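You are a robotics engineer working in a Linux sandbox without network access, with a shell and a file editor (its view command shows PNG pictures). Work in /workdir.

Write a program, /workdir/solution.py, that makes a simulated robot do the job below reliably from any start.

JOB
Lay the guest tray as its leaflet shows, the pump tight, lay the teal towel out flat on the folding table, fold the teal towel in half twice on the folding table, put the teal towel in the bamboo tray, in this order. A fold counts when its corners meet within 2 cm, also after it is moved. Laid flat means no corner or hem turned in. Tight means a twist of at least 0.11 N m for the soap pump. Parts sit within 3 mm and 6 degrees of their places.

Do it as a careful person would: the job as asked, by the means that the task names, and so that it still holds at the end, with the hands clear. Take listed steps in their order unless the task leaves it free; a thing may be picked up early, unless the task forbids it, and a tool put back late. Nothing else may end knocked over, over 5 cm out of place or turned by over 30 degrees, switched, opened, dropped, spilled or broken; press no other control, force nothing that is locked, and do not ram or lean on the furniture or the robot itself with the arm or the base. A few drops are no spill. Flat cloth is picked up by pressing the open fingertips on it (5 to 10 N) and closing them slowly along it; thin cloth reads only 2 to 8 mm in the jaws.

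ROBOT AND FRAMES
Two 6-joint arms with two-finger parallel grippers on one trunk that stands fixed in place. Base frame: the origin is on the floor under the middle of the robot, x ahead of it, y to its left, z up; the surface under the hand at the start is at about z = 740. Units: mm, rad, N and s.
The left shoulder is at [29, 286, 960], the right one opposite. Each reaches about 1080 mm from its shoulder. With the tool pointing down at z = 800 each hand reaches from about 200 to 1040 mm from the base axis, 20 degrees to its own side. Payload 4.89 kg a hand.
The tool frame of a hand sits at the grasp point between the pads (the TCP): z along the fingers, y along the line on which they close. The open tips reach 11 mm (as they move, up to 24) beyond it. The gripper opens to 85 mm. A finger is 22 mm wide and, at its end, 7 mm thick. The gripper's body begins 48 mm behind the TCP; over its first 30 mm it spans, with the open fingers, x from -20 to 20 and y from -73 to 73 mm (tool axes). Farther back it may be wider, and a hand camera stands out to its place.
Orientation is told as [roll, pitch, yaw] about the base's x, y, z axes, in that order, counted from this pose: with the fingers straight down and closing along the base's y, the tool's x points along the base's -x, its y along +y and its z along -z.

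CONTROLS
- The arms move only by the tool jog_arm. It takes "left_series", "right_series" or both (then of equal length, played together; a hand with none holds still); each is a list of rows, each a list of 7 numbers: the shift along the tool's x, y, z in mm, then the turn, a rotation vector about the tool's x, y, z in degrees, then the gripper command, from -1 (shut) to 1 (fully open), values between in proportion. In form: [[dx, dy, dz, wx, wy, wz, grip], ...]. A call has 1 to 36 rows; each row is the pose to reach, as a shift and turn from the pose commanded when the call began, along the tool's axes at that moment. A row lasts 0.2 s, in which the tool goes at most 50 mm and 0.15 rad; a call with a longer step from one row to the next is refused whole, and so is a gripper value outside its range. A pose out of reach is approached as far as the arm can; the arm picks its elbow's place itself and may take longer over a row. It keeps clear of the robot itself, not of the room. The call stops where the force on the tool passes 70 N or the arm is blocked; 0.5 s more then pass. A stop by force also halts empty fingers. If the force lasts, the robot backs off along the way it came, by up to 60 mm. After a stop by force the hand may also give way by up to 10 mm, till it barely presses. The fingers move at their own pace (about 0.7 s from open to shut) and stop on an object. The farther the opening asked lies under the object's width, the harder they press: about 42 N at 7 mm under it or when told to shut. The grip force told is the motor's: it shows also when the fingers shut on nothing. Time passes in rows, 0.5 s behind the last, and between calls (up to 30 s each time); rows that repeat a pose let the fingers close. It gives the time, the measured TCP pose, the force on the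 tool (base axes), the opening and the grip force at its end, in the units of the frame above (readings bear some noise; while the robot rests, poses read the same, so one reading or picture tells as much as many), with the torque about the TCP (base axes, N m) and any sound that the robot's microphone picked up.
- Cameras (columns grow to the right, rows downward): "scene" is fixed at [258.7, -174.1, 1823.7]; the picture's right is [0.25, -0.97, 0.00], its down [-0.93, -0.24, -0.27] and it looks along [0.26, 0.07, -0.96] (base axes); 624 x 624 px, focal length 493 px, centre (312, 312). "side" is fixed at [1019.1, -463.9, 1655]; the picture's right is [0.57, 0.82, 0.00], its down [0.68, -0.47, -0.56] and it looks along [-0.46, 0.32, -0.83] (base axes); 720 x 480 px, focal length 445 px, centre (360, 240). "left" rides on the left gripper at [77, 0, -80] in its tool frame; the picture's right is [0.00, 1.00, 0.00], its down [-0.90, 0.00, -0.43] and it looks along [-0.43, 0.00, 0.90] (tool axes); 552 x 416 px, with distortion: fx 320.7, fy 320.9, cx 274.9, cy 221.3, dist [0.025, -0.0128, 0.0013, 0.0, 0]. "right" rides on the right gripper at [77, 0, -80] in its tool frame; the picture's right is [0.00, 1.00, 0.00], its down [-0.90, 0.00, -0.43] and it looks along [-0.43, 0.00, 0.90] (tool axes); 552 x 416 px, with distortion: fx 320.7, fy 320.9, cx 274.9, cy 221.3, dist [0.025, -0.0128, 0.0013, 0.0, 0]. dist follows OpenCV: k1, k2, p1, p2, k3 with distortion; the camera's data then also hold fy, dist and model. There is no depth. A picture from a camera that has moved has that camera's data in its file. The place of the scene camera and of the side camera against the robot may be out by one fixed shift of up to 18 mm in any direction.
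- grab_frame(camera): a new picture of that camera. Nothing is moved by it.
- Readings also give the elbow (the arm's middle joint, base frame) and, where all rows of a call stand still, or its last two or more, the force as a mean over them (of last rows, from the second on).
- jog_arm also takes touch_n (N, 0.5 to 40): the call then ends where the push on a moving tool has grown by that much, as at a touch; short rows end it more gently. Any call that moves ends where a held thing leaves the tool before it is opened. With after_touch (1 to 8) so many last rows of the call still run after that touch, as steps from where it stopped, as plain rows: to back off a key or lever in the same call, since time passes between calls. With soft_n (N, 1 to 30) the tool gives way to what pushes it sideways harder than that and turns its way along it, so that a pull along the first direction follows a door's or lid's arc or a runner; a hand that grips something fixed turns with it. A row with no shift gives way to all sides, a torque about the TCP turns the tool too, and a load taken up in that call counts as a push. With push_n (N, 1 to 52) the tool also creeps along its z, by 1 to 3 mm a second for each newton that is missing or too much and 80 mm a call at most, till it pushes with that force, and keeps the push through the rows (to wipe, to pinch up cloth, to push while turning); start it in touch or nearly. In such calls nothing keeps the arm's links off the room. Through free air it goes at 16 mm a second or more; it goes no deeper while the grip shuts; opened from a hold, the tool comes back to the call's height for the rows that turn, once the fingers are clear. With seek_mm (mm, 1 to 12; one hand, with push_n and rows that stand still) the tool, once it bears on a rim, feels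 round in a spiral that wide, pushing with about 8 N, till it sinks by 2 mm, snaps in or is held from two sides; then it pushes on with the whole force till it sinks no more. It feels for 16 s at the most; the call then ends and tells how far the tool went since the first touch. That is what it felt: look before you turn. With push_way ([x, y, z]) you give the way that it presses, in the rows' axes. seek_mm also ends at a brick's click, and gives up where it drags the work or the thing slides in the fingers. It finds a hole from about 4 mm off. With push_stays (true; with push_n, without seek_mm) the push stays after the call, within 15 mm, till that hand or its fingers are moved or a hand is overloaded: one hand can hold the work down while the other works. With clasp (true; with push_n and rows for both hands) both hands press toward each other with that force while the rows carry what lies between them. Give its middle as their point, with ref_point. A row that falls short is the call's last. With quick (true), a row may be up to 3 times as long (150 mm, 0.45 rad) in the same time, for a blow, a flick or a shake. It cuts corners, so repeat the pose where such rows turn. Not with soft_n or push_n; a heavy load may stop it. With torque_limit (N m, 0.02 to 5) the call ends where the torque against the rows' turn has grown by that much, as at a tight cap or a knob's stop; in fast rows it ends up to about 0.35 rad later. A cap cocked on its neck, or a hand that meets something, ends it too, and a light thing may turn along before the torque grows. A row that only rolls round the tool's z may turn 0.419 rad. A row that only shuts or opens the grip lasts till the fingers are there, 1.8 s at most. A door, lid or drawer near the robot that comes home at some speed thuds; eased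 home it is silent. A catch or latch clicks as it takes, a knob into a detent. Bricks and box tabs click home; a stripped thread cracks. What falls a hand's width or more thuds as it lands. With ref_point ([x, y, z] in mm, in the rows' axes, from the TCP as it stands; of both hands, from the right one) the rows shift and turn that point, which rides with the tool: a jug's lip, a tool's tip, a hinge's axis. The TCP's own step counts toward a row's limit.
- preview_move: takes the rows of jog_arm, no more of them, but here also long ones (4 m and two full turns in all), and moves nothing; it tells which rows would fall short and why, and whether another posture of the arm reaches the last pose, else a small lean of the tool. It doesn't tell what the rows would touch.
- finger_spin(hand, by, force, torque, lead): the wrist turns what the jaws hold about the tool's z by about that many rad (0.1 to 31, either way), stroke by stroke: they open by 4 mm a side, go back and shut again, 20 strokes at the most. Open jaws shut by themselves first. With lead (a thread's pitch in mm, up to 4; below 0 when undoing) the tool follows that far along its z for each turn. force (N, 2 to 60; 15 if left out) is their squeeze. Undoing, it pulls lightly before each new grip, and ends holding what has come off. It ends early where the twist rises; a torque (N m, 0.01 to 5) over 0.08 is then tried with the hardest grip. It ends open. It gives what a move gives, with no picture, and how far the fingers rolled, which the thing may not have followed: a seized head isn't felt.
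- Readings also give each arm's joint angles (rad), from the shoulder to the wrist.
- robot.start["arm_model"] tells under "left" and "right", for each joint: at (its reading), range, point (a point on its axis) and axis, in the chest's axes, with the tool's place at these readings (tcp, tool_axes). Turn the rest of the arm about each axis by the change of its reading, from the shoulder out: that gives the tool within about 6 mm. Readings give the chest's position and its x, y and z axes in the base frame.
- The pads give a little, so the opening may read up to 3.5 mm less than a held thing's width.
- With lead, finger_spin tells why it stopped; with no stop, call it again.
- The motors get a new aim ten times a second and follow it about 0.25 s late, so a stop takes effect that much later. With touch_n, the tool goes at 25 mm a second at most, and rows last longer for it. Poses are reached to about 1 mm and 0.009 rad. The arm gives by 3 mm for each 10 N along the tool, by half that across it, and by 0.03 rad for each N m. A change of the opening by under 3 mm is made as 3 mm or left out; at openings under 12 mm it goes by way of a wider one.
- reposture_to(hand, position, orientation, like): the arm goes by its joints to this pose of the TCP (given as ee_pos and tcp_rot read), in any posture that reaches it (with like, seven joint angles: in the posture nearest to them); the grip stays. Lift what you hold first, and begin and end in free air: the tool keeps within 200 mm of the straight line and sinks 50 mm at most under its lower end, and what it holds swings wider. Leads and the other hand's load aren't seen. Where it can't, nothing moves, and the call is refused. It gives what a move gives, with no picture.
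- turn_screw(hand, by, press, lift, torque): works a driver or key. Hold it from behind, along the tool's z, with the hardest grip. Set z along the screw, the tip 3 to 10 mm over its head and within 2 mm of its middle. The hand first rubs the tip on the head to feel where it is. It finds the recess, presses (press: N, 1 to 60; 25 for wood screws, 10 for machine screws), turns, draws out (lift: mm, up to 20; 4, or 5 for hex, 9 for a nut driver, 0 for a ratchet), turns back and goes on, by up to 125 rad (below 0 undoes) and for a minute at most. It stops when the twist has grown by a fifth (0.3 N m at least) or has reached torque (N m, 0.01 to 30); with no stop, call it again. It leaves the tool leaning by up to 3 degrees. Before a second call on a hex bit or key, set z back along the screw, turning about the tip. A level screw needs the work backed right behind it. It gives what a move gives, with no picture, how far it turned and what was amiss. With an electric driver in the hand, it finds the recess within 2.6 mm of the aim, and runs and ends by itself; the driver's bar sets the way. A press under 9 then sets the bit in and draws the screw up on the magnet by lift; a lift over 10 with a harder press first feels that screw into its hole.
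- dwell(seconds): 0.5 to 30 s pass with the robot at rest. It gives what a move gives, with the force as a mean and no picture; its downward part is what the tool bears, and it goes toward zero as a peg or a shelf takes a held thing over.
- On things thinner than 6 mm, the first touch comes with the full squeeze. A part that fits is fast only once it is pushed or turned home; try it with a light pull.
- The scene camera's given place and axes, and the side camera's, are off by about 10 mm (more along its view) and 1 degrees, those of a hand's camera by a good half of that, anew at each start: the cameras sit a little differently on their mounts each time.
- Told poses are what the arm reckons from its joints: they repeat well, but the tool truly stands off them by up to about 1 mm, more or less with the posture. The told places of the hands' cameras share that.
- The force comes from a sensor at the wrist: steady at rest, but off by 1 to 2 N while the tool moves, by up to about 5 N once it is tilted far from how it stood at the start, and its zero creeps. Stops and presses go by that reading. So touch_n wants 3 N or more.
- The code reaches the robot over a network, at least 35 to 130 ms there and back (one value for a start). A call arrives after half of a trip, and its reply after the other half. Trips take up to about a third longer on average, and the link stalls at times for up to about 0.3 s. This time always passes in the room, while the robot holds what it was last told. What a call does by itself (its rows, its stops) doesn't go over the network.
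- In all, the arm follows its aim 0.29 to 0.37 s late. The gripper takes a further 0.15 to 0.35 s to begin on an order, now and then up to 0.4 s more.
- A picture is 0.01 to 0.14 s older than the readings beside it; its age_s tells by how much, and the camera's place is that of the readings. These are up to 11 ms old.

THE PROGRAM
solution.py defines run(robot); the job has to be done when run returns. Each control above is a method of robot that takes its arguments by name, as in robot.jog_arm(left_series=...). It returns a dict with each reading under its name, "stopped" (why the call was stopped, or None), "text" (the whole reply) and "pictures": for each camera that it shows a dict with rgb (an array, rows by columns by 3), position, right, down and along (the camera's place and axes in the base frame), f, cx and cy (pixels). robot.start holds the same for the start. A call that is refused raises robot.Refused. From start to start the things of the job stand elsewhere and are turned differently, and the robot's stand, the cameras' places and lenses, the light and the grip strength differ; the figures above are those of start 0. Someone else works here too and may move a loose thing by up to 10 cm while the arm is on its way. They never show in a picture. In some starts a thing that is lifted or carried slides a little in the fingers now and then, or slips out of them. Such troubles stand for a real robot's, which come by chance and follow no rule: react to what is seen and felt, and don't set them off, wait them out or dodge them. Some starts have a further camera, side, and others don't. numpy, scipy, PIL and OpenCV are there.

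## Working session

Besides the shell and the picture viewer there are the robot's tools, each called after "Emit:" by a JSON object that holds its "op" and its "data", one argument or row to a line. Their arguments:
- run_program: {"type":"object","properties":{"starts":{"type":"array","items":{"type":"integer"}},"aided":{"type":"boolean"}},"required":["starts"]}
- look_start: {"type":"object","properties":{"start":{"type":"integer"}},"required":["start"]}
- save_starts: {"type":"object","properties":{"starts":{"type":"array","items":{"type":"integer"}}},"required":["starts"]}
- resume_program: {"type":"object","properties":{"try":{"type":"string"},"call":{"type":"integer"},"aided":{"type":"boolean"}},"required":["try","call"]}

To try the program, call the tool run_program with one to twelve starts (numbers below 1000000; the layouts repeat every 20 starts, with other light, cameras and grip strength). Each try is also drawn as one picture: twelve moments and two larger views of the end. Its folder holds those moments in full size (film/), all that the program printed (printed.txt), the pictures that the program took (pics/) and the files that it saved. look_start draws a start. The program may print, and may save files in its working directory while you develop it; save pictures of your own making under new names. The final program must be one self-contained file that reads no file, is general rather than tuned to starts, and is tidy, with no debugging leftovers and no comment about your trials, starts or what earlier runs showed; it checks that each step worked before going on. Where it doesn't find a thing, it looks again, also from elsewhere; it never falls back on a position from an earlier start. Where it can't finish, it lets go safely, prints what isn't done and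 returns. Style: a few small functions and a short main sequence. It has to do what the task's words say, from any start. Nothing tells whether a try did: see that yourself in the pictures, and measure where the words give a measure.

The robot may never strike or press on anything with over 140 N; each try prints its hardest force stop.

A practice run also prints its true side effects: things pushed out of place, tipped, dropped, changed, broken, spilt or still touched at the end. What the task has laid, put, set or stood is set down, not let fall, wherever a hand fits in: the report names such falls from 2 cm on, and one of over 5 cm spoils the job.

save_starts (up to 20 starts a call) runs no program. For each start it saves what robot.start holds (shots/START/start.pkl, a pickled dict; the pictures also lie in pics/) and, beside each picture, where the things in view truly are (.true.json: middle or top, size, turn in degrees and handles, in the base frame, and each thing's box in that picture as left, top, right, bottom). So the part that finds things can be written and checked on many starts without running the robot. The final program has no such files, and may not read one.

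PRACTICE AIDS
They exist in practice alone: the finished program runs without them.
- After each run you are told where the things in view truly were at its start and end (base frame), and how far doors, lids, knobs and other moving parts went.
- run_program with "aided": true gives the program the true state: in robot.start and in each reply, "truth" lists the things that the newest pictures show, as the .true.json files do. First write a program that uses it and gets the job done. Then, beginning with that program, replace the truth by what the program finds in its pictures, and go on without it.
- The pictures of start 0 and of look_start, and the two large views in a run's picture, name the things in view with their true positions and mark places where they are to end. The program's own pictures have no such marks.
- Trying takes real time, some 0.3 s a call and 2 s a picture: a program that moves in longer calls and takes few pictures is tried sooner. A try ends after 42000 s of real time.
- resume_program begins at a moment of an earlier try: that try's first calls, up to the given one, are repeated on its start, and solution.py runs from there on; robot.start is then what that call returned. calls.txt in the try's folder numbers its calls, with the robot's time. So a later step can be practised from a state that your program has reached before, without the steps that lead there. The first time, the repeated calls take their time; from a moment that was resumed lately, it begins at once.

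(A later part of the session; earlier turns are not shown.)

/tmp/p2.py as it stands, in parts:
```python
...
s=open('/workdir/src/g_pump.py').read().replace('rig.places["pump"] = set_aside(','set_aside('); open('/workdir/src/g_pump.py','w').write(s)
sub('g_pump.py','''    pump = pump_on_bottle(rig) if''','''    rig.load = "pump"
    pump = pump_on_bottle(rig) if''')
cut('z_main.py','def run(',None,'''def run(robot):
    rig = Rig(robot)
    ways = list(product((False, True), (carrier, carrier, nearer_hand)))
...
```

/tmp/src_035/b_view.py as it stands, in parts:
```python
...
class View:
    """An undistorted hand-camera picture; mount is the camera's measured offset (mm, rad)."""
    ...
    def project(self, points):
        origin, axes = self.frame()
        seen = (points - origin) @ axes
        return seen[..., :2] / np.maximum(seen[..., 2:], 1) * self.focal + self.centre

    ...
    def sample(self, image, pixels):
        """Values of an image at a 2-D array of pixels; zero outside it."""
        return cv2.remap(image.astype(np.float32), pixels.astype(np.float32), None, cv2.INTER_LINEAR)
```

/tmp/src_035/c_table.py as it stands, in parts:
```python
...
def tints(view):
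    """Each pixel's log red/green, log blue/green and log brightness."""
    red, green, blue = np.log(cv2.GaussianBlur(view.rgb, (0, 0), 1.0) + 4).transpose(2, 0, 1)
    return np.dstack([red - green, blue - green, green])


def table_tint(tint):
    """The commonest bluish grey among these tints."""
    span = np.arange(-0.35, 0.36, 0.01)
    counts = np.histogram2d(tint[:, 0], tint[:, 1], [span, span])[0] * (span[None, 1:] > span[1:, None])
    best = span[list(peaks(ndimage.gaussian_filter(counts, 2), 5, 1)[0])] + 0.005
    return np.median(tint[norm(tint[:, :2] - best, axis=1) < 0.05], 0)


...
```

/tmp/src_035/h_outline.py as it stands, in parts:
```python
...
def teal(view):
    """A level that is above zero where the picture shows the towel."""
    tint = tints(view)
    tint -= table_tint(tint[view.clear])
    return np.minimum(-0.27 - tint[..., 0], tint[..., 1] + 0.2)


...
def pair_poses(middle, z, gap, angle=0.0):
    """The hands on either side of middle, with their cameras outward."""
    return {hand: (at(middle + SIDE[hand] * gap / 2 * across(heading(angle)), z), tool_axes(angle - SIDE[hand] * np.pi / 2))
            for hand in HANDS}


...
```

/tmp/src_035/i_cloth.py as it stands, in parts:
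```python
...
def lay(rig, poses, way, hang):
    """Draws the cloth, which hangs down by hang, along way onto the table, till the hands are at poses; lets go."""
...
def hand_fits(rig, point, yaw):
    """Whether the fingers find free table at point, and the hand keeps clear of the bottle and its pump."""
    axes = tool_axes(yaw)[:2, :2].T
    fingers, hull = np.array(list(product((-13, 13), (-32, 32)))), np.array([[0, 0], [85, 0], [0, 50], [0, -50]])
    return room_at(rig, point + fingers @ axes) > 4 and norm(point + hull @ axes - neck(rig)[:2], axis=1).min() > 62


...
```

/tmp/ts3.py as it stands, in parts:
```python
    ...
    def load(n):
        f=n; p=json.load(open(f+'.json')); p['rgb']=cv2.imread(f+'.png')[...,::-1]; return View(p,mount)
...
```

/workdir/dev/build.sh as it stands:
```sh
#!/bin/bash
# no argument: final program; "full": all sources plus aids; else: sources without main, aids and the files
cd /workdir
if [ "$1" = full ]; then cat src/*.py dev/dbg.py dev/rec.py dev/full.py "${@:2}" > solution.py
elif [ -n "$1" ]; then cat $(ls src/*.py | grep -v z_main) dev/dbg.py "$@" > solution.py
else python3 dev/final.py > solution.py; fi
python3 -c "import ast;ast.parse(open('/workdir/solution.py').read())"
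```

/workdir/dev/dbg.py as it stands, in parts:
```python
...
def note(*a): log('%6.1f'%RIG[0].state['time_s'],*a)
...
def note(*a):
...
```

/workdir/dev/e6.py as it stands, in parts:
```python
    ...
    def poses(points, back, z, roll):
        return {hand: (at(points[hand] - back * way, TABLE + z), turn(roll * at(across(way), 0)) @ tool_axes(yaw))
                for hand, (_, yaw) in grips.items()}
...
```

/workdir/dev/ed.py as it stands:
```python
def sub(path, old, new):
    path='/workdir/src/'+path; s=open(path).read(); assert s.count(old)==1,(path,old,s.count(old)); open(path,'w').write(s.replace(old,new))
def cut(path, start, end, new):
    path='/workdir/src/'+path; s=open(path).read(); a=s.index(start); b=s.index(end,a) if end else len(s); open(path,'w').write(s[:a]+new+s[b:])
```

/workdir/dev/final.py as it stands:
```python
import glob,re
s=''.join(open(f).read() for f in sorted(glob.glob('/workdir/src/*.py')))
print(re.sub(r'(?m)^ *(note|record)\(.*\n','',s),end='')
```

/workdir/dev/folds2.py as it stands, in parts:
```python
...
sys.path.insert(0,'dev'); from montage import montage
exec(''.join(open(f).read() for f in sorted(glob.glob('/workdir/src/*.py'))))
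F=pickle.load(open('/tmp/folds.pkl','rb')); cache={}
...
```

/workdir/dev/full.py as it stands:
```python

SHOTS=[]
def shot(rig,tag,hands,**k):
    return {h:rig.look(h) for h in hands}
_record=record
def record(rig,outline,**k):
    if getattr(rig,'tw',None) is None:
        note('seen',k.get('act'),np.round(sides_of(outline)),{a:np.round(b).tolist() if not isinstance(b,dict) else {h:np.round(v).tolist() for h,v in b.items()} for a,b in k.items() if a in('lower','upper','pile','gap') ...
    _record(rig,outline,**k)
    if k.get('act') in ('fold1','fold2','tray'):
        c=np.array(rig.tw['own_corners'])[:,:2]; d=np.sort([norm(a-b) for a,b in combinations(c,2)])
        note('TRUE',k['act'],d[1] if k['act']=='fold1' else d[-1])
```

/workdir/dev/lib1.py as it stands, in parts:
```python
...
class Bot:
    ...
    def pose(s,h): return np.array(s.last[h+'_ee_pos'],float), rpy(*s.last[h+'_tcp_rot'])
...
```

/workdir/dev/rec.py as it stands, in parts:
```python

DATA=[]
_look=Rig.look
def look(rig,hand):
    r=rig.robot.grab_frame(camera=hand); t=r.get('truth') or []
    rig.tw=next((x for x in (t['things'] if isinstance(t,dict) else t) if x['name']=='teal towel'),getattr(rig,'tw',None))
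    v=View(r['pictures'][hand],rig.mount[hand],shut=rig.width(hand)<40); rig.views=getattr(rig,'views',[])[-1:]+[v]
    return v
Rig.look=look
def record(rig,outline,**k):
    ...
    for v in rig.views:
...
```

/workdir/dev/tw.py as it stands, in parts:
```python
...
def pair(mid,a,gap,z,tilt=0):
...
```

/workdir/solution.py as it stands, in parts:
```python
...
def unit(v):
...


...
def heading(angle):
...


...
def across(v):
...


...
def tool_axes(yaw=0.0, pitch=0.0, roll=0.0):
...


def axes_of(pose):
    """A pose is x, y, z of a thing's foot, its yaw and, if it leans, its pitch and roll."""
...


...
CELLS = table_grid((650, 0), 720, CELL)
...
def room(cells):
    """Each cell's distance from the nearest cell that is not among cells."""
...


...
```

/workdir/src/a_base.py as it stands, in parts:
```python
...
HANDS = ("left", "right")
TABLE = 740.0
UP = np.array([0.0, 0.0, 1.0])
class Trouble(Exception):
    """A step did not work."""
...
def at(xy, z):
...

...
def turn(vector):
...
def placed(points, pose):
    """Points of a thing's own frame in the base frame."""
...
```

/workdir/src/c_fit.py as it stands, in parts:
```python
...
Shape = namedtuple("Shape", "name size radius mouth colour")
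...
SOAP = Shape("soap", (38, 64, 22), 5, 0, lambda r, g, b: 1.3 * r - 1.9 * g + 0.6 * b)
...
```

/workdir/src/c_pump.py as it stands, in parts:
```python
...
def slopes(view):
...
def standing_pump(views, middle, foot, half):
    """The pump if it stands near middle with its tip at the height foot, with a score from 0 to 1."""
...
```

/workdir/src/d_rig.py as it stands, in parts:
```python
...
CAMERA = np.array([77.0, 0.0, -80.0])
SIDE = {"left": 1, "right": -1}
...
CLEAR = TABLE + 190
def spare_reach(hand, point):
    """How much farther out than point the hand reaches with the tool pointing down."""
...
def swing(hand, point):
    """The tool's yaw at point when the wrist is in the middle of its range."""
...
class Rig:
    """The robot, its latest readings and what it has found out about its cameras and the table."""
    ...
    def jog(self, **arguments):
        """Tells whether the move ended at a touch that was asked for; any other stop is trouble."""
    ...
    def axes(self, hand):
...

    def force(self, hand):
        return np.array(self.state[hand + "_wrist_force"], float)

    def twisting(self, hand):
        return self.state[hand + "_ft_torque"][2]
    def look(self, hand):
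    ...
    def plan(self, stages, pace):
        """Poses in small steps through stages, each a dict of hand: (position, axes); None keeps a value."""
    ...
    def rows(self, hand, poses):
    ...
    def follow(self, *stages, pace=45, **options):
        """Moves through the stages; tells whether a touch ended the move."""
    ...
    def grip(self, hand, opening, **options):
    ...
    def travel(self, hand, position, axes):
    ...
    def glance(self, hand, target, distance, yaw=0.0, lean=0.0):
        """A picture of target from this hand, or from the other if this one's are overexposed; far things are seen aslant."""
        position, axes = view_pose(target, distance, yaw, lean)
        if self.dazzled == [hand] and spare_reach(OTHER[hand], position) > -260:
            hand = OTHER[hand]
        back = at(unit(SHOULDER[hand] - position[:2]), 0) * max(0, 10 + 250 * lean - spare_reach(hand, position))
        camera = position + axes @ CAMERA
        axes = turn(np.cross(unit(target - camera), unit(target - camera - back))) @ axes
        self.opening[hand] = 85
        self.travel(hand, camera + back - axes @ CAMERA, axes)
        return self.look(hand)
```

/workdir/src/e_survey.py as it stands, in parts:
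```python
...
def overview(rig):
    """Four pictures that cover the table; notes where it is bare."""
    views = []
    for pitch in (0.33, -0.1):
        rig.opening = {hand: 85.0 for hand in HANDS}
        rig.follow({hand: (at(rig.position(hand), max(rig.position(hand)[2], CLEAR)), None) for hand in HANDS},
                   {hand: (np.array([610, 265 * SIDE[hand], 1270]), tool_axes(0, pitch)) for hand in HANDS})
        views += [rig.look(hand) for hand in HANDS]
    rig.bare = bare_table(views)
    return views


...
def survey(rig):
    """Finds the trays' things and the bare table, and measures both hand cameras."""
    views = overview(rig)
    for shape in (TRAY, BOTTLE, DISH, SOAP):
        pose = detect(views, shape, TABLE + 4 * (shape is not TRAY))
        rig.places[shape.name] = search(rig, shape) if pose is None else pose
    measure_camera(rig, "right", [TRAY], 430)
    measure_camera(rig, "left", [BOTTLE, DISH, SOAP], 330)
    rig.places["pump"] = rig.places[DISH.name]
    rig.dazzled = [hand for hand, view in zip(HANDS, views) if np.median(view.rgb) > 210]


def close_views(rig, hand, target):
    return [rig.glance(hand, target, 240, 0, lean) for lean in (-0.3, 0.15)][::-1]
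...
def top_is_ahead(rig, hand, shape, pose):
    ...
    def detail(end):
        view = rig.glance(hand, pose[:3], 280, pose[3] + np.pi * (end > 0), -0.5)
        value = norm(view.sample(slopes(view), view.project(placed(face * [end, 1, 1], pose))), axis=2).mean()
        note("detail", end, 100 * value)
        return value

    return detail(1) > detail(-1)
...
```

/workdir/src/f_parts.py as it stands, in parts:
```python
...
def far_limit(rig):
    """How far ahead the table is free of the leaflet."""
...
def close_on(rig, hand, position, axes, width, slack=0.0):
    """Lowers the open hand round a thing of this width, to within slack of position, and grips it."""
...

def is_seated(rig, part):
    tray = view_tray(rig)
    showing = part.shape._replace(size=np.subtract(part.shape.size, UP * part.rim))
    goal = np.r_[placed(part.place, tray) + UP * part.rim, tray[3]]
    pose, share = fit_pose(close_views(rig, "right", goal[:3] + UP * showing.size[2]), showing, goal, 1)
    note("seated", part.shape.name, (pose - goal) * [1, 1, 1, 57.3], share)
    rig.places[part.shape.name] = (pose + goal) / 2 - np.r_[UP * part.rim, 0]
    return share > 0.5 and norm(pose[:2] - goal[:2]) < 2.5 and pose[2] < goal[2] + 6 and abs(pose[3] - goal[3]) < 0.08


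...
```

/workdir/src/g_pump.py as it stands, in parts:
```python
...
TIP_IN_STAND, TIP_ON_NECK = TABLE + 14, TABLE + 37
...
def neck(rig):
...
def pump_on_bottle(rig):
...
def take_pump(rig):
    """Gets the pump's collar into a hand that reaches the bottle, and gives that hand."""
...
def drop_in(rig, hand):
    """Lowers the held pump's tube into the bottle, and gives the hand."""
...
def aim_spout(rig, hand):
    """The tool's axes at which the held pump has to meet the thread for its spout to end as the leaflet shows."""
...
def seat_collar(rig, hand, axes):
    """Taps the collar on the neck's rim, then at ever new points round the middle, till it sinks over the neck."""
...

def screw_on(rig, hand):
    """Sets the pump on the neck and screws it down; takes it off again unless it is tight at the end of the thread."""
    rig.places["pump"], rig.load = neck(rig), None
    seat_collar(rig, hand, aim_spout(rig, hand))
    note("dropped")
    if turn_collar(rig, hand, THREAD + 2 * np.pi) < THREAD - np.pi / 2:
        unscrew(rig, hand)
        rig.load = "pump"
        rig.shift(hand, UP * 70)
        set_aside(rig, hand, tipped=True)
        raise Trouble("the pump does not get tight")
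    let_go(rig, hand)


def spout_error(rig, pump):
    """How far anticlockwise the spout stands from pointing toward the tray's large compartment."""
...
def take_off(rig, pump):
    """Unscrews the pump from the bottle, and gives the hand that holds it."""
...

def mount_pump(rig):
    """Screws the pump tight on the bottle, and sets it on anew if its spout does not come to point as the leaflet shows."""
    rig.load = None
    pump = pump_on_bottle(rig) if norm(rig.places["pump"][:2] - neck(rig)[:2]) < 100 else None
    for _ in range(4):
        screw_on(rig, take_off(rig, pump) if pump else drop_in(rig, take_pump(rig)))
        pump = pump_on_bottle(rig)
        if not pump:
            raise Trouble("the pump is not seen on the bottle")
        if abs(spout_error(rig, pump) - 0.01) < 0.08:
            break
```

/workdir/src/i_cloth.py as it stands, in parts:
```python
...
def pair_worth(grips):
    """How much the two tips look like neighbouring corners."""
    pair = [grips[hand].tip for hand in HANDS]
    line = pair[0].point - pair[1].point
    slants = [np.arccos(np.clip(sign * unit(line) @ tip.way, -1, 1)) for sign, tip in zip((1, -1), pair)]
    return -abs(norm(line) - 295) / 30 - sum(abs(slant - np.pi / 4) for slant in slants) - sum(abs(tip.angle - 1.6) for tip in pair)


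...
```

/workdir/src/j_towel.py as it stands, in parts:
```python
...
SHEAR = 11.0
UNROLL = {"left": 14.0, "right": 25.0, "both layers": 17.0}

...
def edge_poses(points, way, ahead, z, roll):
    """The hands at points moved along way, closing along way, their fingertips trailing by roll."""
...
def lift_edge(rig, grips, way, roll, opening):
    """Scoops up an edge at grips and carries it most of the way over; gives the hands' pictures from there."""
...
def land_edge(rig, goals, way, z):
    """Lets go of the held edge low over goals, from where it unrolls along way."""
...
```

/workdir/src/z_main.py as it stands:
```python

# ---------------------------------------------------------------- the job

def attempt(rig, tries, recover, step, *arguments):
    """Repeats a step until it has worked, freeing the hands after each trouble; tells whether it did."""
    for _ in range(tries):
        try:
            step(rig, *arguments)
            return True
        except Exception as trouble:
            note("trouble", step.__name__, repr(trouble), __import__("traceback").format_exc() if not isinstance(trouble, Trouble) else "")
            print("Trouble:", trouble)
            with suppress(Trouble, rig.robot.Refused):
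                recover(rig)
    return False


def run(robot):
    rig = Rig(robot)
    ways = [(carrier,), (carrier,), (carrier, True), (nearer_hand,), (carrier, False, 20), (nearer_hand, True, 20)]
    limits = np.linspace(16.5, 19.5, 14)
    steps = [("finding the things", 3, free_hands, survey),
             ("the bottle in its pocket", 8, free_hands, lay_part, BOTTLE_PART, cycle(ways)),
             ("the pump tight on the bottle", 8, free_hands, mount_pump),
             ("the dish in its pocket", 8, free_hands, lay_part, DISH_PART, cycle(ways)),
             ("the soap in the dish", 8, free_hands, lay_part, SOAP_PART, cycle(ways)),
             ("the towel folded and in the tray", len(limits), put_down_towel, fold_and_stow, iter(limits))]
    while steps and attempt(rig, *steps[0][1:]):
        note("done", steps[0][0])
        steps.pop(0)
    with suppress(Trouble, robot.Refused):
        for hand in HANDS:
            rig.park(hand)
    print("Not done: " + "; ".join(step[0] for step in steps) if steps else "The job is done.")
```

```bash
cd /workdir/dev; cat > /tmp/p1.py <<'E'
from ed import *
sub('f_parts.py','''    showing = part.shape._replace(size=np.subtract(part.shape.size, UP * part.rim))
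''','''    showing = part.shape._replace(size=np.subtract(part.shape.size, UP * part.rim))
    if part.shape is SOAP:
        showing = showing._replace(colour=lambda r, g, b: SOAP.colour(r, g, b) + 0.5 * r)
''')
sub('f_parts.py','def is_seated(rig, part):\n','def is_seated(rig, part):\n    """Whether what shows of the part over the rim is in its place; the soap is also brighter than its well."""\n')
sub('f_parts.py','pose[2] < goal[2] + 6','pose[2] < goal[2] + 4')
sub('d_rig.py','''        self.travel(hand, camera + back - axes @ CAMERA, axes)
''','''        with suppress(self.robot.Refused):
            self.travel(hand, camera + back - axes @ CAMERA, axes)
''')
sub('d_rig.py','''    def force(self, hand):
        return np.array(self.state[hand + "_wrist_force"], float)

''','')
sub('e_survey.py','''        views += [rig.look(hand) for hand in HANDS]
''','''        views += [rig.look(hand) for hand in HANDS if rig.dazzled != [hand]]
    views += [rig.glance(hand, at((x, 240 * SIDE[hand]), TABLE), 600, 0, 0.05) for hand in rig.dazzled for x in (400, 650)]
''')
sub('e_survey.py','"""Four pictures that cover the table; notes where it is bare."""','"""Pictures that cover the table; notes where it is bare."""')
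sub('e_survey.py','''if np.median(view.rgb) > 210]
''','''if np.median(view.rgb) > 210]
    if rig.dazzled:
        overview(rig)
''')
sub('e_survey.py','''        value = norm(view.sample(slopes(view), view.project(placed(face * [end, 1, 1], pose))), axis=2).mean()
        note("detail", end, 100 * value)
        return value
''','''        return norm(view.sample(slopes(view), view.project(placed(face * [end, 1, 1], pose))), axis=2).mean()
''')
sub('g_pump.py','def screw_on(rig, hand):','def screw_on(rig, hand, lead):')
sub('g_pump.py','seat_collar(rig, hand, aim_spout(rig, hand))','seat_collar(rig, hand, turn(UP * lead) @ aim_spout(rig, hand))')
cut('g_pump.py','def mount_pump(rig):',None,'''def mount_pump(rig):
    """Screws the pump tight on the bottle, and sets it on anew till its spout points as the leaflet shows."""
    rig.load, lead = None, 0.0
    pump = pump_on_bottle(rig) if norm(rig.places["pump"][:2] - neck(rig)[:2]) < 100 else None
    for again in range(6):
        screw_on(rig, take_off(rig, pump) if pump else drop_in(rig, take_pump(rig)), lead)
        pump = pump_on_bottle(rig)
        if not pump:
            raise Trouble("the pump is not seen on the bottle")
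        error = spout_error(rig, pump) - 0.01
        if abs(error) < 0.075:
            return
        lead -= 0.6 * error if again and abs(error) < 0.25 else 0
    raise Trouble("the pump's spout does not point the right way")
''')
sub('j_towel.py','"right": 25.0','"right": 28.0')
sub('z_main.py','np.linspace(16.5, 19.5, 14)','np.linspace(16.5, 19.5, 26)')
sub('z_main.py','''# ---------------------------------------------------------------- the job

''','''# ---------------------------------------------------------------- the job

PATIENCE = 6500.0


''')
sub('z_main.py','''    for _ in range(tries):
        try:
''','''    while tries and rig.state["time_s"] < PATIENCE:
        tries -= 1
        try:
''')
E
PYTHONPATH=. python3 /tmp/p1.py; cat >> dbg.py <<'E'
Rig.force=lambda s,hand: np.array(s.state[hand + "_wrist_force"], float)
E
cd ..; dev/build.sh; python3 dev/lint.py; awk 'length>120{print FILENAME":"FNR": "length": "$0}' src/*.py | grep -vE ":\s+(note|record)\("; cat src/c_pump.py
```

```text
undefined set()
unused set()
1532 lines; longest 141
src/c_fit.py:8: 123: DISH = Shape("dish", (54, 80, 27), 1, 0, lambda r, g, b: 0.6 * np.minimum(r, np.minimum(g, b)) - np.maximum(r - g - 25, 0))
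src/c_fit.py:110: 122:     """The shape as it rests, upright or else leaning or toppled, with its pose and the confirmed share of its outline."""
src/c_pump.py:31: 121:     """How well each guess (tip x, y, z, azimuth and elevation toward the head) shows a white tube on a chrome collar."""
src/c_pump.py:124: 125:         senseless = np.maximum((1, 13, 6) - heights, heights - (90, 50, 60)).clip(0).sum(1) + (guesses[:, 0] - limit).clip(0)
src/d_rig.py:116: 124:         return any(self.jog(**{hand + "_series": self.rows(hand, plan[hand][first:first + 36]) for hand in plan}, **options)
src/d_rig.py:158: 126:         """A picture of target from this hand, or from the other if this one's are overexposed; far things are seen aslant."""
src/e_survey.py:31: 123:     views += [rig.glance(hand, at((x, 240 * SIDE[hand]), TABLE), 600, 0, 0.05) for hand in rig.dazzled for x in (400, 650)]
src/f_parts.py:21: 137:     worth = room(rig.bare) - 0.03 * abs(CELLS[..., 1]) + np.minimum(spare - 20, 0) - 0.5 * (CELLS[..., 0] - far_limit(rig) + 110).clip(0)
src/f_parts.py:31: 122:     """Puts what the hand holds on a free spot that both hands reach, tipped over toward the camera's side up if asked."""
src/f_parts.py:124: 121:     """Lifts the part; gives the hand if it can set the part in as it holds it, or else moves the part to a free spot."""
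src/f_parts.py:132: 141:     close_on(rig, hand, placed(UP * height + aside * axes[:, 0], pose), axes_of([*pose[:4], *pose[4:].clip(-0.3, 0.3)]) @ axes, width, slack)
src/g_pump.py:22: 121:     pump, value = max((standing_pump(views, place, TIP_ON_NECK + lift, 8) for lift in (-5, 2)), key=lambda pair: pair[1])
src/h_outline.py:21: 123:         level = np.where(view.sample(view.clear, pixels) > 0.99, np.minimum(level, view.sample(teal(view), pixels)), level)
src/h_outline.py:50: 124:     return {hand: (at(middle + SIDE[hand] * gap / 2 * across(heading(angle)), z), tool_axes(angle - SIDE[hand] * np.pi / 2))
src/h_outline.py:104: 122:     """The corner of the topmost layer near guess, and the corner of the whole pile; ways point outward along the hems."""
src/i_cloth.py:29: 128:     rig.follow(*({hand: (at(position, z), axes) for hand, (position, axes) in poses.items()} for z in (CLEAR + 30, TABLE + 75)))
src/i_cloth.py:66: 123:         if abs(yaw - swing(hand, point)) < 2.8 and spare_reach(hand, at(point, CLEAR)) > 30 and hand_fits(rig, point, yaw):
src/i_cloth.py:83: 132:     return -abs(norm(line) - 295) / 30 - sum(abs(slant - np.pi / 4) for slant in slants) - sum(abs(tip.angle - 1.6) for tip in pair)
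src/i_cloth.py:98: 132:     rig.follow({hand: (at(rig.spot + [0, SIDE[hand] * 105], TABLE + 380), tool_axes(grips[hand].level)) for hand in HANDS}, pace=30)
src/i_cloth.py:102: 133:     way = heading(slant) * np.sign(across(grips["right"].point - grips["left"].point) @ sum(grip.tip.way for grip in grips.values()))
src/i_cloth.py:104: 130:               for hand, (position, _) in pair_poses(rig.spot + ahead * way, TABLE + 30, min(gap, 365), slant).items()}, way, hang)
src/j_towel.py:56: 125:     rig.follow(*(edge_poses(grips, way, ahead, z, 0) for ahead, z in ((10, 70), (60, 110), (120, 130), (185, 100))), pace=15)
src/j_towel.py:74: 122:     views = lift_edge(rig, {hand: far[hand] + 13 * way + SIDE[hand] * 20 * across(way) for hand in HANDS}, way, -0.06, 45)
src/j_towel.py:80: 126:     land_edge(rig, {hand: middle + (SHEAR + SIDE[hand] * half) * left - (13 + UNROLL[hand]) * way for hand in HANDS}, way, 50)


# ---------------------------------------------------------------- the pump

Pump = namedtuple("Pump", "tip axis spout")
PUMP_RINGS, SPOUT = ((15.0, 70.0), (8.5, 94.0)), 88.5


def whiteness(view):
    return np.log(cv2.GaussianBlur(view.rgb.min(2), (0, 0), 0.6) + 25)


def direction(azimuth, elevation):
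    return np.stack([np.cos(azimuth) * np.cos(elevation), np.sin(azimuth) * np.cos(elevation), np.sin(elevation)], -1)


def slopes(view):
    grey = np.log(cv2.GaussianBlur(view.rgb.mean(2), (0, 0), 0.7) + 40)
    return np.dstack([cv2.Sobel(grey, cv2.CV_32F, *order, scale=1 / 8) for order in ((1, 0), (0, 1))])


def edge_strength(view, slope, points, normals):
    """How clearly the picture has an edge, of either sign, across each normal."""
    pixels = view.project(points)
    normal = view.project(points + normals) - pixels
    along = abs((view.sample(slope, pixels) * normal).sum(-1)) / norm(normal, axis=-1)
    return np.minimum(along / 0.08, 1) * view.sample(view.clear, pixels)


def lying_score(view, white, slope, guesses):
    """How well each guess (tip x, y, z, azimuth and elevation toward the head) shows a white tube on a chrome collar."""
    tip, axis = guesses[:, None, :3], direction(guesses[:, 3], guesses[:, 4])[:, None]
    side = np.cross(axis, tip - view.frame()[0])
    side /= norm(side, axis=2, keepdims=True)

    def spots(lengths, offsets):
        pairs = np.array(list(product(lengths, offsets)))
        return tip + axis * pairs[:, :1] + side * pairs[:, 1:]

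    lengths = np.r_[-2, 2, 7:48:5]
    tube = view.sample(white, view.project(spots(lengths, (-10, -4, -1.2, 1.2, 4, 10)))).reshape(len(tip), -1, 6)
    core = tube[..., 2:4].mean(2)
    ridge = np.tanh(np.minimum(tube[..., 2] - tube[..., 1], tube[..., 3] - tube[..., 4]) / 0.3)
    ridge[:, 0] = np.tanh((core[:, 1] - core[:, 0]) / 0.25)
    ridge = (ridge * view.sample(view.clear, view.project(spots(lengths, [0])))).mean(1)
    alone = np.clip((core - tube[..., [0, 5]].max(2))[:, 3:].mean(1) / 0.25, 0, 1)
    stripes = edge_strength(view, slope, spots((57, 65), range(-12, 13, 4)), side).mean(1)
    head = edge_strength(view, slope, spots((86, 91), (-8, -4, 0, 4, 8)), side).mean(1)
    collar = view.sample(white, view.project(spots((56, 61, 66), range(-12, 13, 3))))
    grey = np.clip((np.median(core, 1) - np.median(collar, 1)) / 0.4, 0, 1)
    return ridge * np.prod([0.3 + 0.7 * np.minimum(sign, 1) for sign in (alone, stripes / 0.4, head / 0.4, grey)], 0)


def climb(score, start, spread, rounds=14):
    """Maximises a score of many guesses at once by sampling round the best ones."""
    random, centre, spread = np.random.default_rng(0), np.array(start, float), np.array(spread, float)
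    for _ in range(rounds):
        guesses = centre + spread * random.standard_normal((600, len(centre)))
        best = guesses[np.argsort(score(guesses))[-25:]]
        centre, spread = best.mean(0), 0.7 * best.std(0) + 0.3 * spread
    return centre, score(centre[None])[0]


def table_grid(middle, half, step):
    span = np.arange(-half, half + 1, step)
    return np.stack(np.meshgrid(span + middle[0], span + middle[1], indexing="ij"), -1).astype(float)


def peaks(score, window, count):
    rows, columns = np.nonzero(score == ndimage.maximum_filter(score, window))
    return [(rows[k], columns[k]) for k in np.argsort(-score[rows, columns])[:count]]


def tube_ends(view, middle, limit):
    """The pixels of both ends of whatever looks most like the white tube round middle."""
    grid = table_grid(middle, 240, 1.5)
    pixels = view.project(np.insert(grid, 2, TABLE + 25, axis=2))
    white, clear = view.sample(whiteness(view), pixels), view.sample(view.clear, pixels) * (grid[..., 0] < limit)
    angles, scores = np.arange(32) * np.pi / 16, []
    for angle in angles:
        def moved(image, ahead, aside):
            way = (ahead * heading(angle) + aside * across(heading(angle))) / 1.5
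            return cv2.warpAffine(image, np.c_[np.eye(2), -way[::-1]], image.shape[::-1])
        ridge = np.clip(white - np.maximum(moved(white, 0, 6), moved(white, 0, -6)), -0.1, 0.35) * clear
        scores.append(sum(moved(ridge, ahead, 0) for ahead in range(3, 44, 5))
                      + 2 * np.clip(moved(white, 3, 0) - moved(white, -4, 0), -0.1, 0.35) * clear)
    scores = np.array(scores)
    ends = [[at(grid[i, j] + length * heading(angles[scores[:, i, j].argmax()]), TABLE + 25) for length in (0, 50)]
            for i, j in peaks(scores.max(0), 21, 6)]
    return view.project(np.array(ends + [pair[::-1] for pair in ends]))


def tube_guesses(view, ends):
    """The ways in which a tube can lie so that the picture shows it between these two pixels."""
    guesses = []
    for low, high in product(range(3, 70, 4), range(12, 50, 6)):
        tip = view.on_level(ends[0], TABLE + low)
        axis = unit(view.on_level(ends[1], TABLE + high) - tip)
        guesses.append(np.r_[tip, bearing(axis), np.arcsin(axis[2])])
    return np.array(guesses)


def find_spout(views, tip, axis, near=(0, 0, 0)):
    """The way in which the spout points, within 45 degrees of near if that is given."""
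    angles, first = np.radians(np.arange(360))[:, None, None], unit(np.cross(axis, [1, 0, 0.01]))
    spokes = np.cos(angles) * first + np.sin(angles) * np.cross(axis, first)
    out, strength = np.arange(13, 32, 2)[:, None], np.zeros((3, 360))
    for view in views:
        slope, sides = slopes(view), np.cross(spokes, tip + SPOUT * axis - view.frame()[0])
        sides /= norm(sides, axis=2, keepdims=True)
        for row, side in product(range(3), (-2.5, 2.5)):
            points = tip + (SPOUT + 1.5 * (row - 1) - 0.3 * (out - 13)) * axis + spokes * out + side * sides
            strength[row] += edge_strength(view, slope, points, sides).mean(1)
    strength = ndimage.gaussian_filter1d(strength, 2, mode="wrap").max(0)
    return spokes[np.argmax(strength * (spokes[:, 0] @ near >= 0.7 * norm(near))), 0]


def lying_pump(views, middle, limit):
    """The pump if it lies near middle, no farther ahead than limit, with a score from 0 to 1."""
    maps = [(view, whiteness(view), slopes(view)) for view in views]

    def score(guesses):
        heights = guesses[:, 2:3] + np.sin(guesses[:, 4:]) * (0, 61, 88) - TABLE
        senseless = np.maximum((1, 13, 6) - heights, heights - (90, 50, 60)).clip(0).sum(1) + (guesses[:, 0] - limit).clip(0)
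        return np.mean([lying_score(*each, guesses) for each in maps], 0) - senseless / 15

    groups = [tube_guesses(view, ends) for view in views for ends in tube_ends(view, middle, limit)]
    found = [climb(score, group[score(group).argmax()], (4, 4, 6, 0.08, 0.12), 2) for group in groups]
    found = [climb(score, guess, (3, 3, 5, 0.06, 0.12)) for guess, _ in sorted(found, key=lambda pair: -pair[1])[:4]]
    best, value = max(found, key=lambda pair: pair[1])
    tip, axis = best[:3], direction(*best[3:])
    return Pump(tip, axis, find_spout(views, tip, axis)), value


def standing_pump(views, middle, foot, half):
    """The pump if it stands near middle with its tip at the height foot, with a score from 0 to 1."""
    maps = [slopes(view) for view in views]
    outward = direction(np.arange(16) * np.pi / 8, np.zeros(16))
    rings = np.concatenate([outward * radius + UP * (foot + height) for radius, height in PUMP_RINGS])
    normals = np.tile(outward, (len(PUMP_RINGS), 1))

    def score(places):
        points = np.insert(places, 2, 0, axis=1)[:, None] + rings
        return np.mean([edge_strength(v, m, points, normals) - 0.5 * edge_strength(v, m, points, np.cross(normals, UP))
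                        for v, m in zip(views, maps)], (0, 2))

    grid = table_grid(middle, half, 2.5)
    coarse = np.array([score(row) for row in grid])
    best, value = max((climb(score, grid[peak], (2, 2), 4) for peak in peaks(coarse, 9, 3)), key=lambda pair: pair[1])
    return Pump(at(best, foot), UP, find_spout(views, at(best, foot), UP)), value
```

```bash
cd /workdir/dev; cat > /tmp/p2.py <<'E'
from ed import *
sub('c_fit.py','''DISH = Shape("dish", (54, 80, 27), 1, 0, lambda r, g, b: 0.6 * np.minimum(r, np.minimum(g, b)) - np.maximum(r - g - 25, 0))''',
'''DISH = Shape("dish", (54, 80, 27), 1, 0, lambda r, g, b: 0.6 * np.min([r, g, b], 0) - np.maximum(r - g - 25, 0))''')
sub('c_fit.py','"""The shape as it rests, upright or else leaning or toppled, with its pose and the confirmed share of its outline."""',
'"""The shape as it rests (upright, leaning or toppled), its pose and the confirmed share of its outline."""')
sub('c_pump.py','"""How well each guess (tip x, y, z, azimuth and elevation toward the head) shows a white tube on a chrome collar."""',
'"""How well each guess (tip x, y, z, azimuth, elevation) shows a white tube on a chrome collar."""')
sub('c_pump.py','''        senseless = np.maximum((1, 13, 6) - heights, heights - (90, 50, 60)).clip(0).sum(1) + (guesses[:, 0] - limit).clip(0)
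''','''        senseless = np.maximum((1, 13, 6) - heights, heights - (90, 50, 60)).clip(0).sum(1)
        senseless += (guesses[:, 0] - limit).clip(0)
''')
sub('d_rig.py','''        return any(self.jog(**{hand + "_series": self.rows(hand, plan[hand][first:first + 36]) for hand in plan}, **options)
                   for first in range(0, len(next(iter(plan.values()))), 36))
''','''        for first in range(0, len(next(iter(plan.values()))), 36):
            series = {hand + "_series": self.rows(hand, plan[hand][first:first + 36]) for hand in plan}
            if self.jog(**series, **options):
                return True
        return False
''')
sub('d_rig.py','"""A picture of target from this hand, or from the other if this one\'s are overexposed; far things are seen aslant."""',
'"""A picture of target from this hand (the other if this one is overexposed), aslant if it is far."""')
sub('e_survey.py','''    views += [rig.glance(hand, at((x, 240 * SIDE[hand]), TABLE), 600, 0, 0.05) for hand in rig.dazzled for x in (400, 650)]
''','''    for hand, ahead in product(rig.dazzled, (400, 650)):
        views.append(rig.glance(hand, at((ahead, 240 * SIDE[hand]), TABLE), 600, 0, 0.05))
''')
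sub('f_parts.py','''    worth = room(rig.bare) - 0.03 * abs(CELLS[..., 1]) + np.minimum(spare - 20, 0) - 0.5 * (CELLS[..., 0] - far_limit(rig) + 110).clip(0)
''','''    worth = room(rig.bare) - 0.03 * abs(CELLS[..., 1]) + np.minimum(spare - 20, 0)
    worth -= 0.5 * (CELLS[..., 0] - far_limit(rig) + 110).clip(0)
''')
sub('f_parts.py','''"""Puts what the hand holds on a free spot that both hands reach, tipped over toward the camera's side up if asked."""''',
'''"""Puts what the hand holds on a free spot that both hands reach; tipped turns the camera's side of it up."""''')
sub('f_parts.py','"""Lifts the part; gives the hand if it can set the part in as it holds it, or else moves the part to a free spot."""',
'"""Lifts the part; gives the hand if it can set the part in as it holds it, or else puts it on a free spot."""')
sub('f_parts.py','''    close_on(rig, hand, placed(UP * height + aside * axes[:, 0], pose), axes_of([*pose[:4], *pose[4:].clip(-0.3, 0.3)]) @ axes, width, slack)
''','''    frame = axes_of([*pose[:4], *pose[4:].clip(-0.3, 0.3)])
    close_on(rig, hand, placed(UP * height + aside * axes[:, 0], pose), frame @ axes, width, slack)
''')
sub('g_pump.py','''    pump, value = max((standing_pump(views, place, TIP_ON_NECK + lift, 8) for lift in (-5, 2)), key=lambda pair: pair[1])
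''','''    fits = [standing_pump(views, place, TIP_ON_NECK + lift, 8) for lift in (-5, 2)]
    pump, value = max(fits, key=lambda fit: fit[1])
''')
sub('h_outline.py','''        level = np.where(view.sample(view.clear, pixels) > 0.99, np.minimum(level, view.sample(teal(view), pixels)), level)
''','''        shown = view.sample(view.clear, pixels) > 0.99
        level = np.where(shown, np.minimum(level, view.sample(teal(view), pixels)), level)
''')
sub('h_outline.py','''    return {hand: (at(middle + SIDE[hand] * gap / 2 * across(heading(angle)), z), tool_axes(angle - SIDE[hand] * np.pi / 2))
            for hand in HANDS}
''','''    left = gap / 2 * across(heading(angle))
    return {hand: (at(middle + SIDE[hand] * left, z), tool_axes(angle - SIDE[hand] * np.pi / 2)) for hand in HANDS}
''')
sub('h_outline.py','"""The corner of the topmost layer near guess, and the corner of the whole pile; ways point outward along the hems."""',
'"""The corner of the topmost layer near guess, and that of the whole pile; ways point outward along the hems."""')
sub('i_cloth.py','''    rig.follow(*({hand: (at(position, z), axes) for hand, (position, axes) in poses.items()} for z in (CLEAR + 30, TABLE + 75)))
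''','''    rig.follow(*({hand: (at(position, z), axes) for hand, (position, axes) in poses.items()}
                 for z in (CLEAR + 30, TABLE + 75)))
''')
sub('i_cloth.py','''        if abs(yaw - swing(hand, point)) < 2.8 and spare_reach(hand, at(point, CLEAR)) > 30 and hand_fits(rig, point, yaw):
''','''        reached = abs(yaw - swing(hand, point)) < 2.8 and spare_reach(hand, at(point, CLEAR)) > 30
        if reached and hand_fits(rig, point, yaw):
''')
sub('i_cloth.py','''    slants = [np.arccos(np.clip(sign * unit(line) @ tip.way, -1, 1)) for sign, tip in zip((1, -1), pair)]
    return -abs(norm(line) - 295) / 30 - sum(abs(slant - np.pi / 4) for slant in slants) - sum(abs(tip.angle - 1.6) for tip in pair)
''','''    slants = np.arccos([np.clip(sign * unit(line) @ tip.way, -1, 1) for sign, tip in zip((1, -1), pair)])
    return -abs(norm(line) - 295) / 30 - abs(slants - np.pi / 4).sum() - sum(abs(tip.angle - 1.6) for tip in pair)
''')
sub('i_cloth.py','''    rig.follow({hand: (at(rig.spot + [0, SIDE[hand] * 105], TABLE + 380), tool_axes(grips[hand].level)) for hand in HANDS}, pace=30)
''','''    rig.follow({hand: (at(rig.spot + [0, SIDE[hand] * 105], TABLE + 380), tool_axes(grips[hand].level))
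                for hand in HANDS}, pace=30)
''')
sub('i_cloth.py','''    way = heading(slant) * np.sign(across(grips["right"].point - grips["left"].point) @ sum(grip.tip.way for grip in grips.values()))
    lay(rig, {hand: (position, tool_axes(grips[hand].level + slant))
              for hand, (position, _) in pair_poses(rig.spot + ahead * way, TABLE + 30, min(gap, 365), slant).items()}, way, hang)
''','''    outward = sum(grip.tip.way for grip in grips.values())
    way = heading(slant) * np.sign(across(grips["right"].point - grips["left"].point) @ outward)
    ends = pair_poses(rig.spot + ahead * way, TABLE + 30, min(gap, 365), slant)
    lay(rig, {hand: (ends[hand][0], tool_axes(grips[hand].level + slant)) for hand in HANDS}, way, hang)
''')
sub('j_towel.py','''    rig.follow(*(edge_poses(grips, way, ahead, z, 0) for ahead, z in ((10, 70), (60, 110), (120, 130), (185, 100))), pace=15)
''','''    arc = ((10, 70), (60, 110), (120, 130), (185, 100))
    rig.follow(*(edge_poses(grips, way, ahead, z, 0) for ahead, z in arc), pace=15)
''')
sub('j_towel.py','''    views = lift_edge(rig, {hand: far[hand] + 13 * way + SIDE[hand] * 20 * across(way) for hand in HANDS}, way, -0.06, 45)
''','''    grips = {hand: far[hand] + 13 * way + SIDE[hand] * 20 * across(way) for hand in HANDS}
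    views = lift_edge(rig, grips, way, -0.06, 45)
''')
sub('j_towel.py','''    land_edge(rig, {hand: middle + (SHEAR + SIDE[hand] * half) * left - (13 + UNROLL[hand]) * way for hand in HANDS}, way, 50)
''','''    goals = {hand: middle + (SHEAR + SIDE[hand] * half) * left - (13 + UNROLL[hand]) * way for hand in HANDS}
    land_edge(rig, goals, way, 50)
''')
cut('z_main.py','PATIENCE = 6500.0','def run','''PATIENCE = 6500.0  # seconds after which no further try is begun


def attempt(rig, tries, recover, step, *arguments):
    """Repeats a step until it has worked, freeing the hands after each trouble; tells whether it did."""
    for _ in range(tries):
        if rig.state["time_s"] > PATIENCE:
            break
        try:
            step(rig, *arguments)
            return True
        except Exception as trouble:
            note("trouble", step.__name__, repr(trouble), __import__("traceback").format_exc() if not isinstance(trouble, Trouble) else "")
            print("Trouble:", trouble)
            with suppress(Trouble, rig.robot.Refused):
                recover(rig)
    return False


''')
E
PYTHONPATH=. python3 /tmp/p2.py; cd ..; dev/build.sh; python3 dev/lint.py; awk 'length>120{print FNR": "length": "$0}' solution.py; tail -42 solution.py; dev/build.sh full
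```

```text
undefined set()
unused set()
1549 lines; longest 120
    demand_fold(rig, pile[-1], spread_of(pile), limit + 1)
    rig.places["towel"] = pile[-1] + [70, -70]
    lay_in(rig, see_towel(rig, 14))
    demand_fold(rig, *check_in_tray(rig), limit)


# ---------------------------------------------------------------- the job

PATIENCE = 6500.0  # seconds after which no further try is begun


def attempt(rig, tries, recover, step, *arguments):
    """Repeats a step until it has worked, freeing the hands after each trouble; tells whether it did."""
    for _ in range(tries):
        if rig.state["time_s"] > PATIENCE:
            break
        try:
            step(rig, *arguments)
            return True
        except Exception as trouble:
            print("Trouble:", trouble)
            with suppress(Trouble, rig.robot.Refused):
                recover(rig)
    return False


def run(robot):
    rig = Rig(robot)
    ways = [(carrier,), (carrier,), (carrier, True), (nearer_hand,), (carrier, False, 20), (nearer_hand, True, 20)]
    limits = np.linspace(16.5, 19.5, 26)
    steps = [("finding the things", 3, free_hands, survey),
             ("the bottle in its pocket", 8, free_hands, lay_part, BOTTLE_PART, cycle(ways)),
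             ("the pump tight on the bottle", 8, free_hands, mount_pump),
             ("the dish in its pocket", 8, free_hands, lay_part, DISH_PART, cycle(ways)),
             ("the soap in the dish", 8, free_hands, lay_part, SOAP_PART, cycle(ways)),
             ("the towel folded and in the tray", len(limits), put_down_towel, fold_and_stow, iter(limits))]
    while steps and attempt(rig, *steps[0][1:]):
        steps.pop(0)
    with suppress(Trouble, robot.Refused):
        for hand in HANDS:
            rig.park(hand)
    print("Not done: " + "; ".join(step[0] for step in steps) if steps else "The job is done.")
```

```bash
cd /workdir; sed -i 's/            with suppress(Trouble, rig.robot.Refused):\n                recover/XX/' src/z_main.py; python3 - <<'E'
import re
s=open('src/z_main.py').read()
s=s.replace('''            with suppress(Trouble, rig.robot.Refused):
                recover(rig)''','''            with suppress(Exception):
                recover(rig)''')
open('src/z_main.py','w').write(s)
import glob,cv2,numpy as np,json
exec(''.join(open(f).read() for f in sorted(glob.glob('/workdir/src/*.py'))))
full={int(d.split('start')[1]) for r in ('035','040','043') for d in glob.glob(f'runs/{r}_start*')}
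rows=[]
for d in glob.glob('shots/*'):
    s=int(d.split('/')[1]); r=[s]
    for h in HANDS:
        p=json.load(open(f'{d}/pics/000_{h}.json')); p['rgb']=cv2.imread(f'{d}/pics/000_{h}.png')[...,::-1]; v=View(p,np.zeros(6))
        t=table_tint(tints(v)[v.clear]); g=p['rgb'].astype(np.float32).mean(2)
        noise=np.median(abs(g-cv2.GaussianBlur(g,(0,0),1.5))); sharp=np.percentile(abs(cv2.Laplacian(cv2.GaussianBlur(g,(0,0),0.7),cv2.CV_32F)),99)/np.exp(t[2])
        r+=[np.exp(t[2]),t[0],t[1],noise/np.exp(t[2])*100,sharp*100]
    rows.append(r)
A=np.array(rows); np.save('/tmp/cams.npy',A)
for k,n in enumerate('Lbright Lrg Lbg Lnoise Lsharp Rbright Rrg Rbg Rnoise Rsharp'.split()):
    o=np.argsort(A[:,k+1]); f=lambda i:'%d%s(%.2f)'%(A[i,0],'*'*(int(A[i,0]) in full),A[i,k+1])
    print(n,' '.join(map(f,o[:6])),'... %.2f ...'%np.median(A[:,k+1]),' '.join(map(f,o[-6:])))
E
```

```text
Lbright 6(114.62) 1000(128.11) 1006(129.63) 0(130.86) 17(131.72) 19(132.40) ... 149.53 ... 1007(174.63) 1009(176.05) 1003(184.38) 1013(186.33) 1001*(189.07) 4*(257.61)
Lrg 1009(-0.17) 1007(-0.17) 1000(-0.17) 9(-0.17) 6(-0.15) 1013(-0.15) ... -0.11 ... 3(-0.07) 1011(-0.06) 5(-0.05) 15(-0.05) 14(-0.04) 2(-0.01)
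Lbg 15(-0.03) 1002(-0.02) 1015(-0.01) 14(-0.00) 1012(-0.00) 8(0.00) ... 0.04 ... 1010(0.09) 1000(0.09) 11(0.10) 1016(0.10) 0(0.12) 9(0.13)
Lnoise 4*(0.26) 1015(0.35) 5(0.36) 15(0.40) 1009(0.43) 3(0.43) ... 0.64 ... 1006(1.08) 1011(1.09) 0(1.11) 12(1.17) 16(1.24) 1000(1.41)
Lsharp 14(12.52) 5(15.55) 1005(17.26) 1013(18.19) 1009(19.01) 2(19.50) ... 23.06 ... 1010(29.73) 1016(29.75) 1(31.19) 1000(31.68) 18(32.87) 1002(34.34)
Rbright 1006(98.03) 1011(100.06) 6(103.50) 8(106.23) 1000(109.47) 0(110.09) ... 129.50 ... 1(149.02) 1007(149.63) 18(154.61) 15(160.65) 1003(162.11) 1001*(200.52)
Rrg 0(-0.21) 9(-0.17) 1003(-0.17) 1004(-0.17) 1(-0.17) 17(-0.17) ... -0.12 ... 8(-0.08) 1001*(-0.07) 14(-0.06) 1011(-0.06) 1015(-0.05) 5(-0.05)
Rbg 1015(-0.04) 1002(-0.02) 1018(-0.00) 8(-0.00) 15(0.00) 1011(0.01) ... 0.06 ... 1013(0.11) 1008(0.11) 13(0.12) 11(0.12) 9(0.14) 0(0.16)
Rnoise 1003(0.38) 1015(0.46) 1012(0.51) 5(0.53) 10(0.53) 1014(0.55) ... 0.79 ... 12(1.36) 6(1.38) 7(1.39) 19(1.43) 1019(1.49) 1011(1.51)
Rsharp 1(12.70) 1005(14.90) 1013(14.91) 9(16.28) 1015(16.67) 1002(17.29) ... 23.50 ... 7(35.49) 19(37.84) 0(42.31) 1006(43.28) 1017(45.34) 6(60.23)
```

```bash
cd /workdir; dev/build.sh full
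```

```text
(no output)
```

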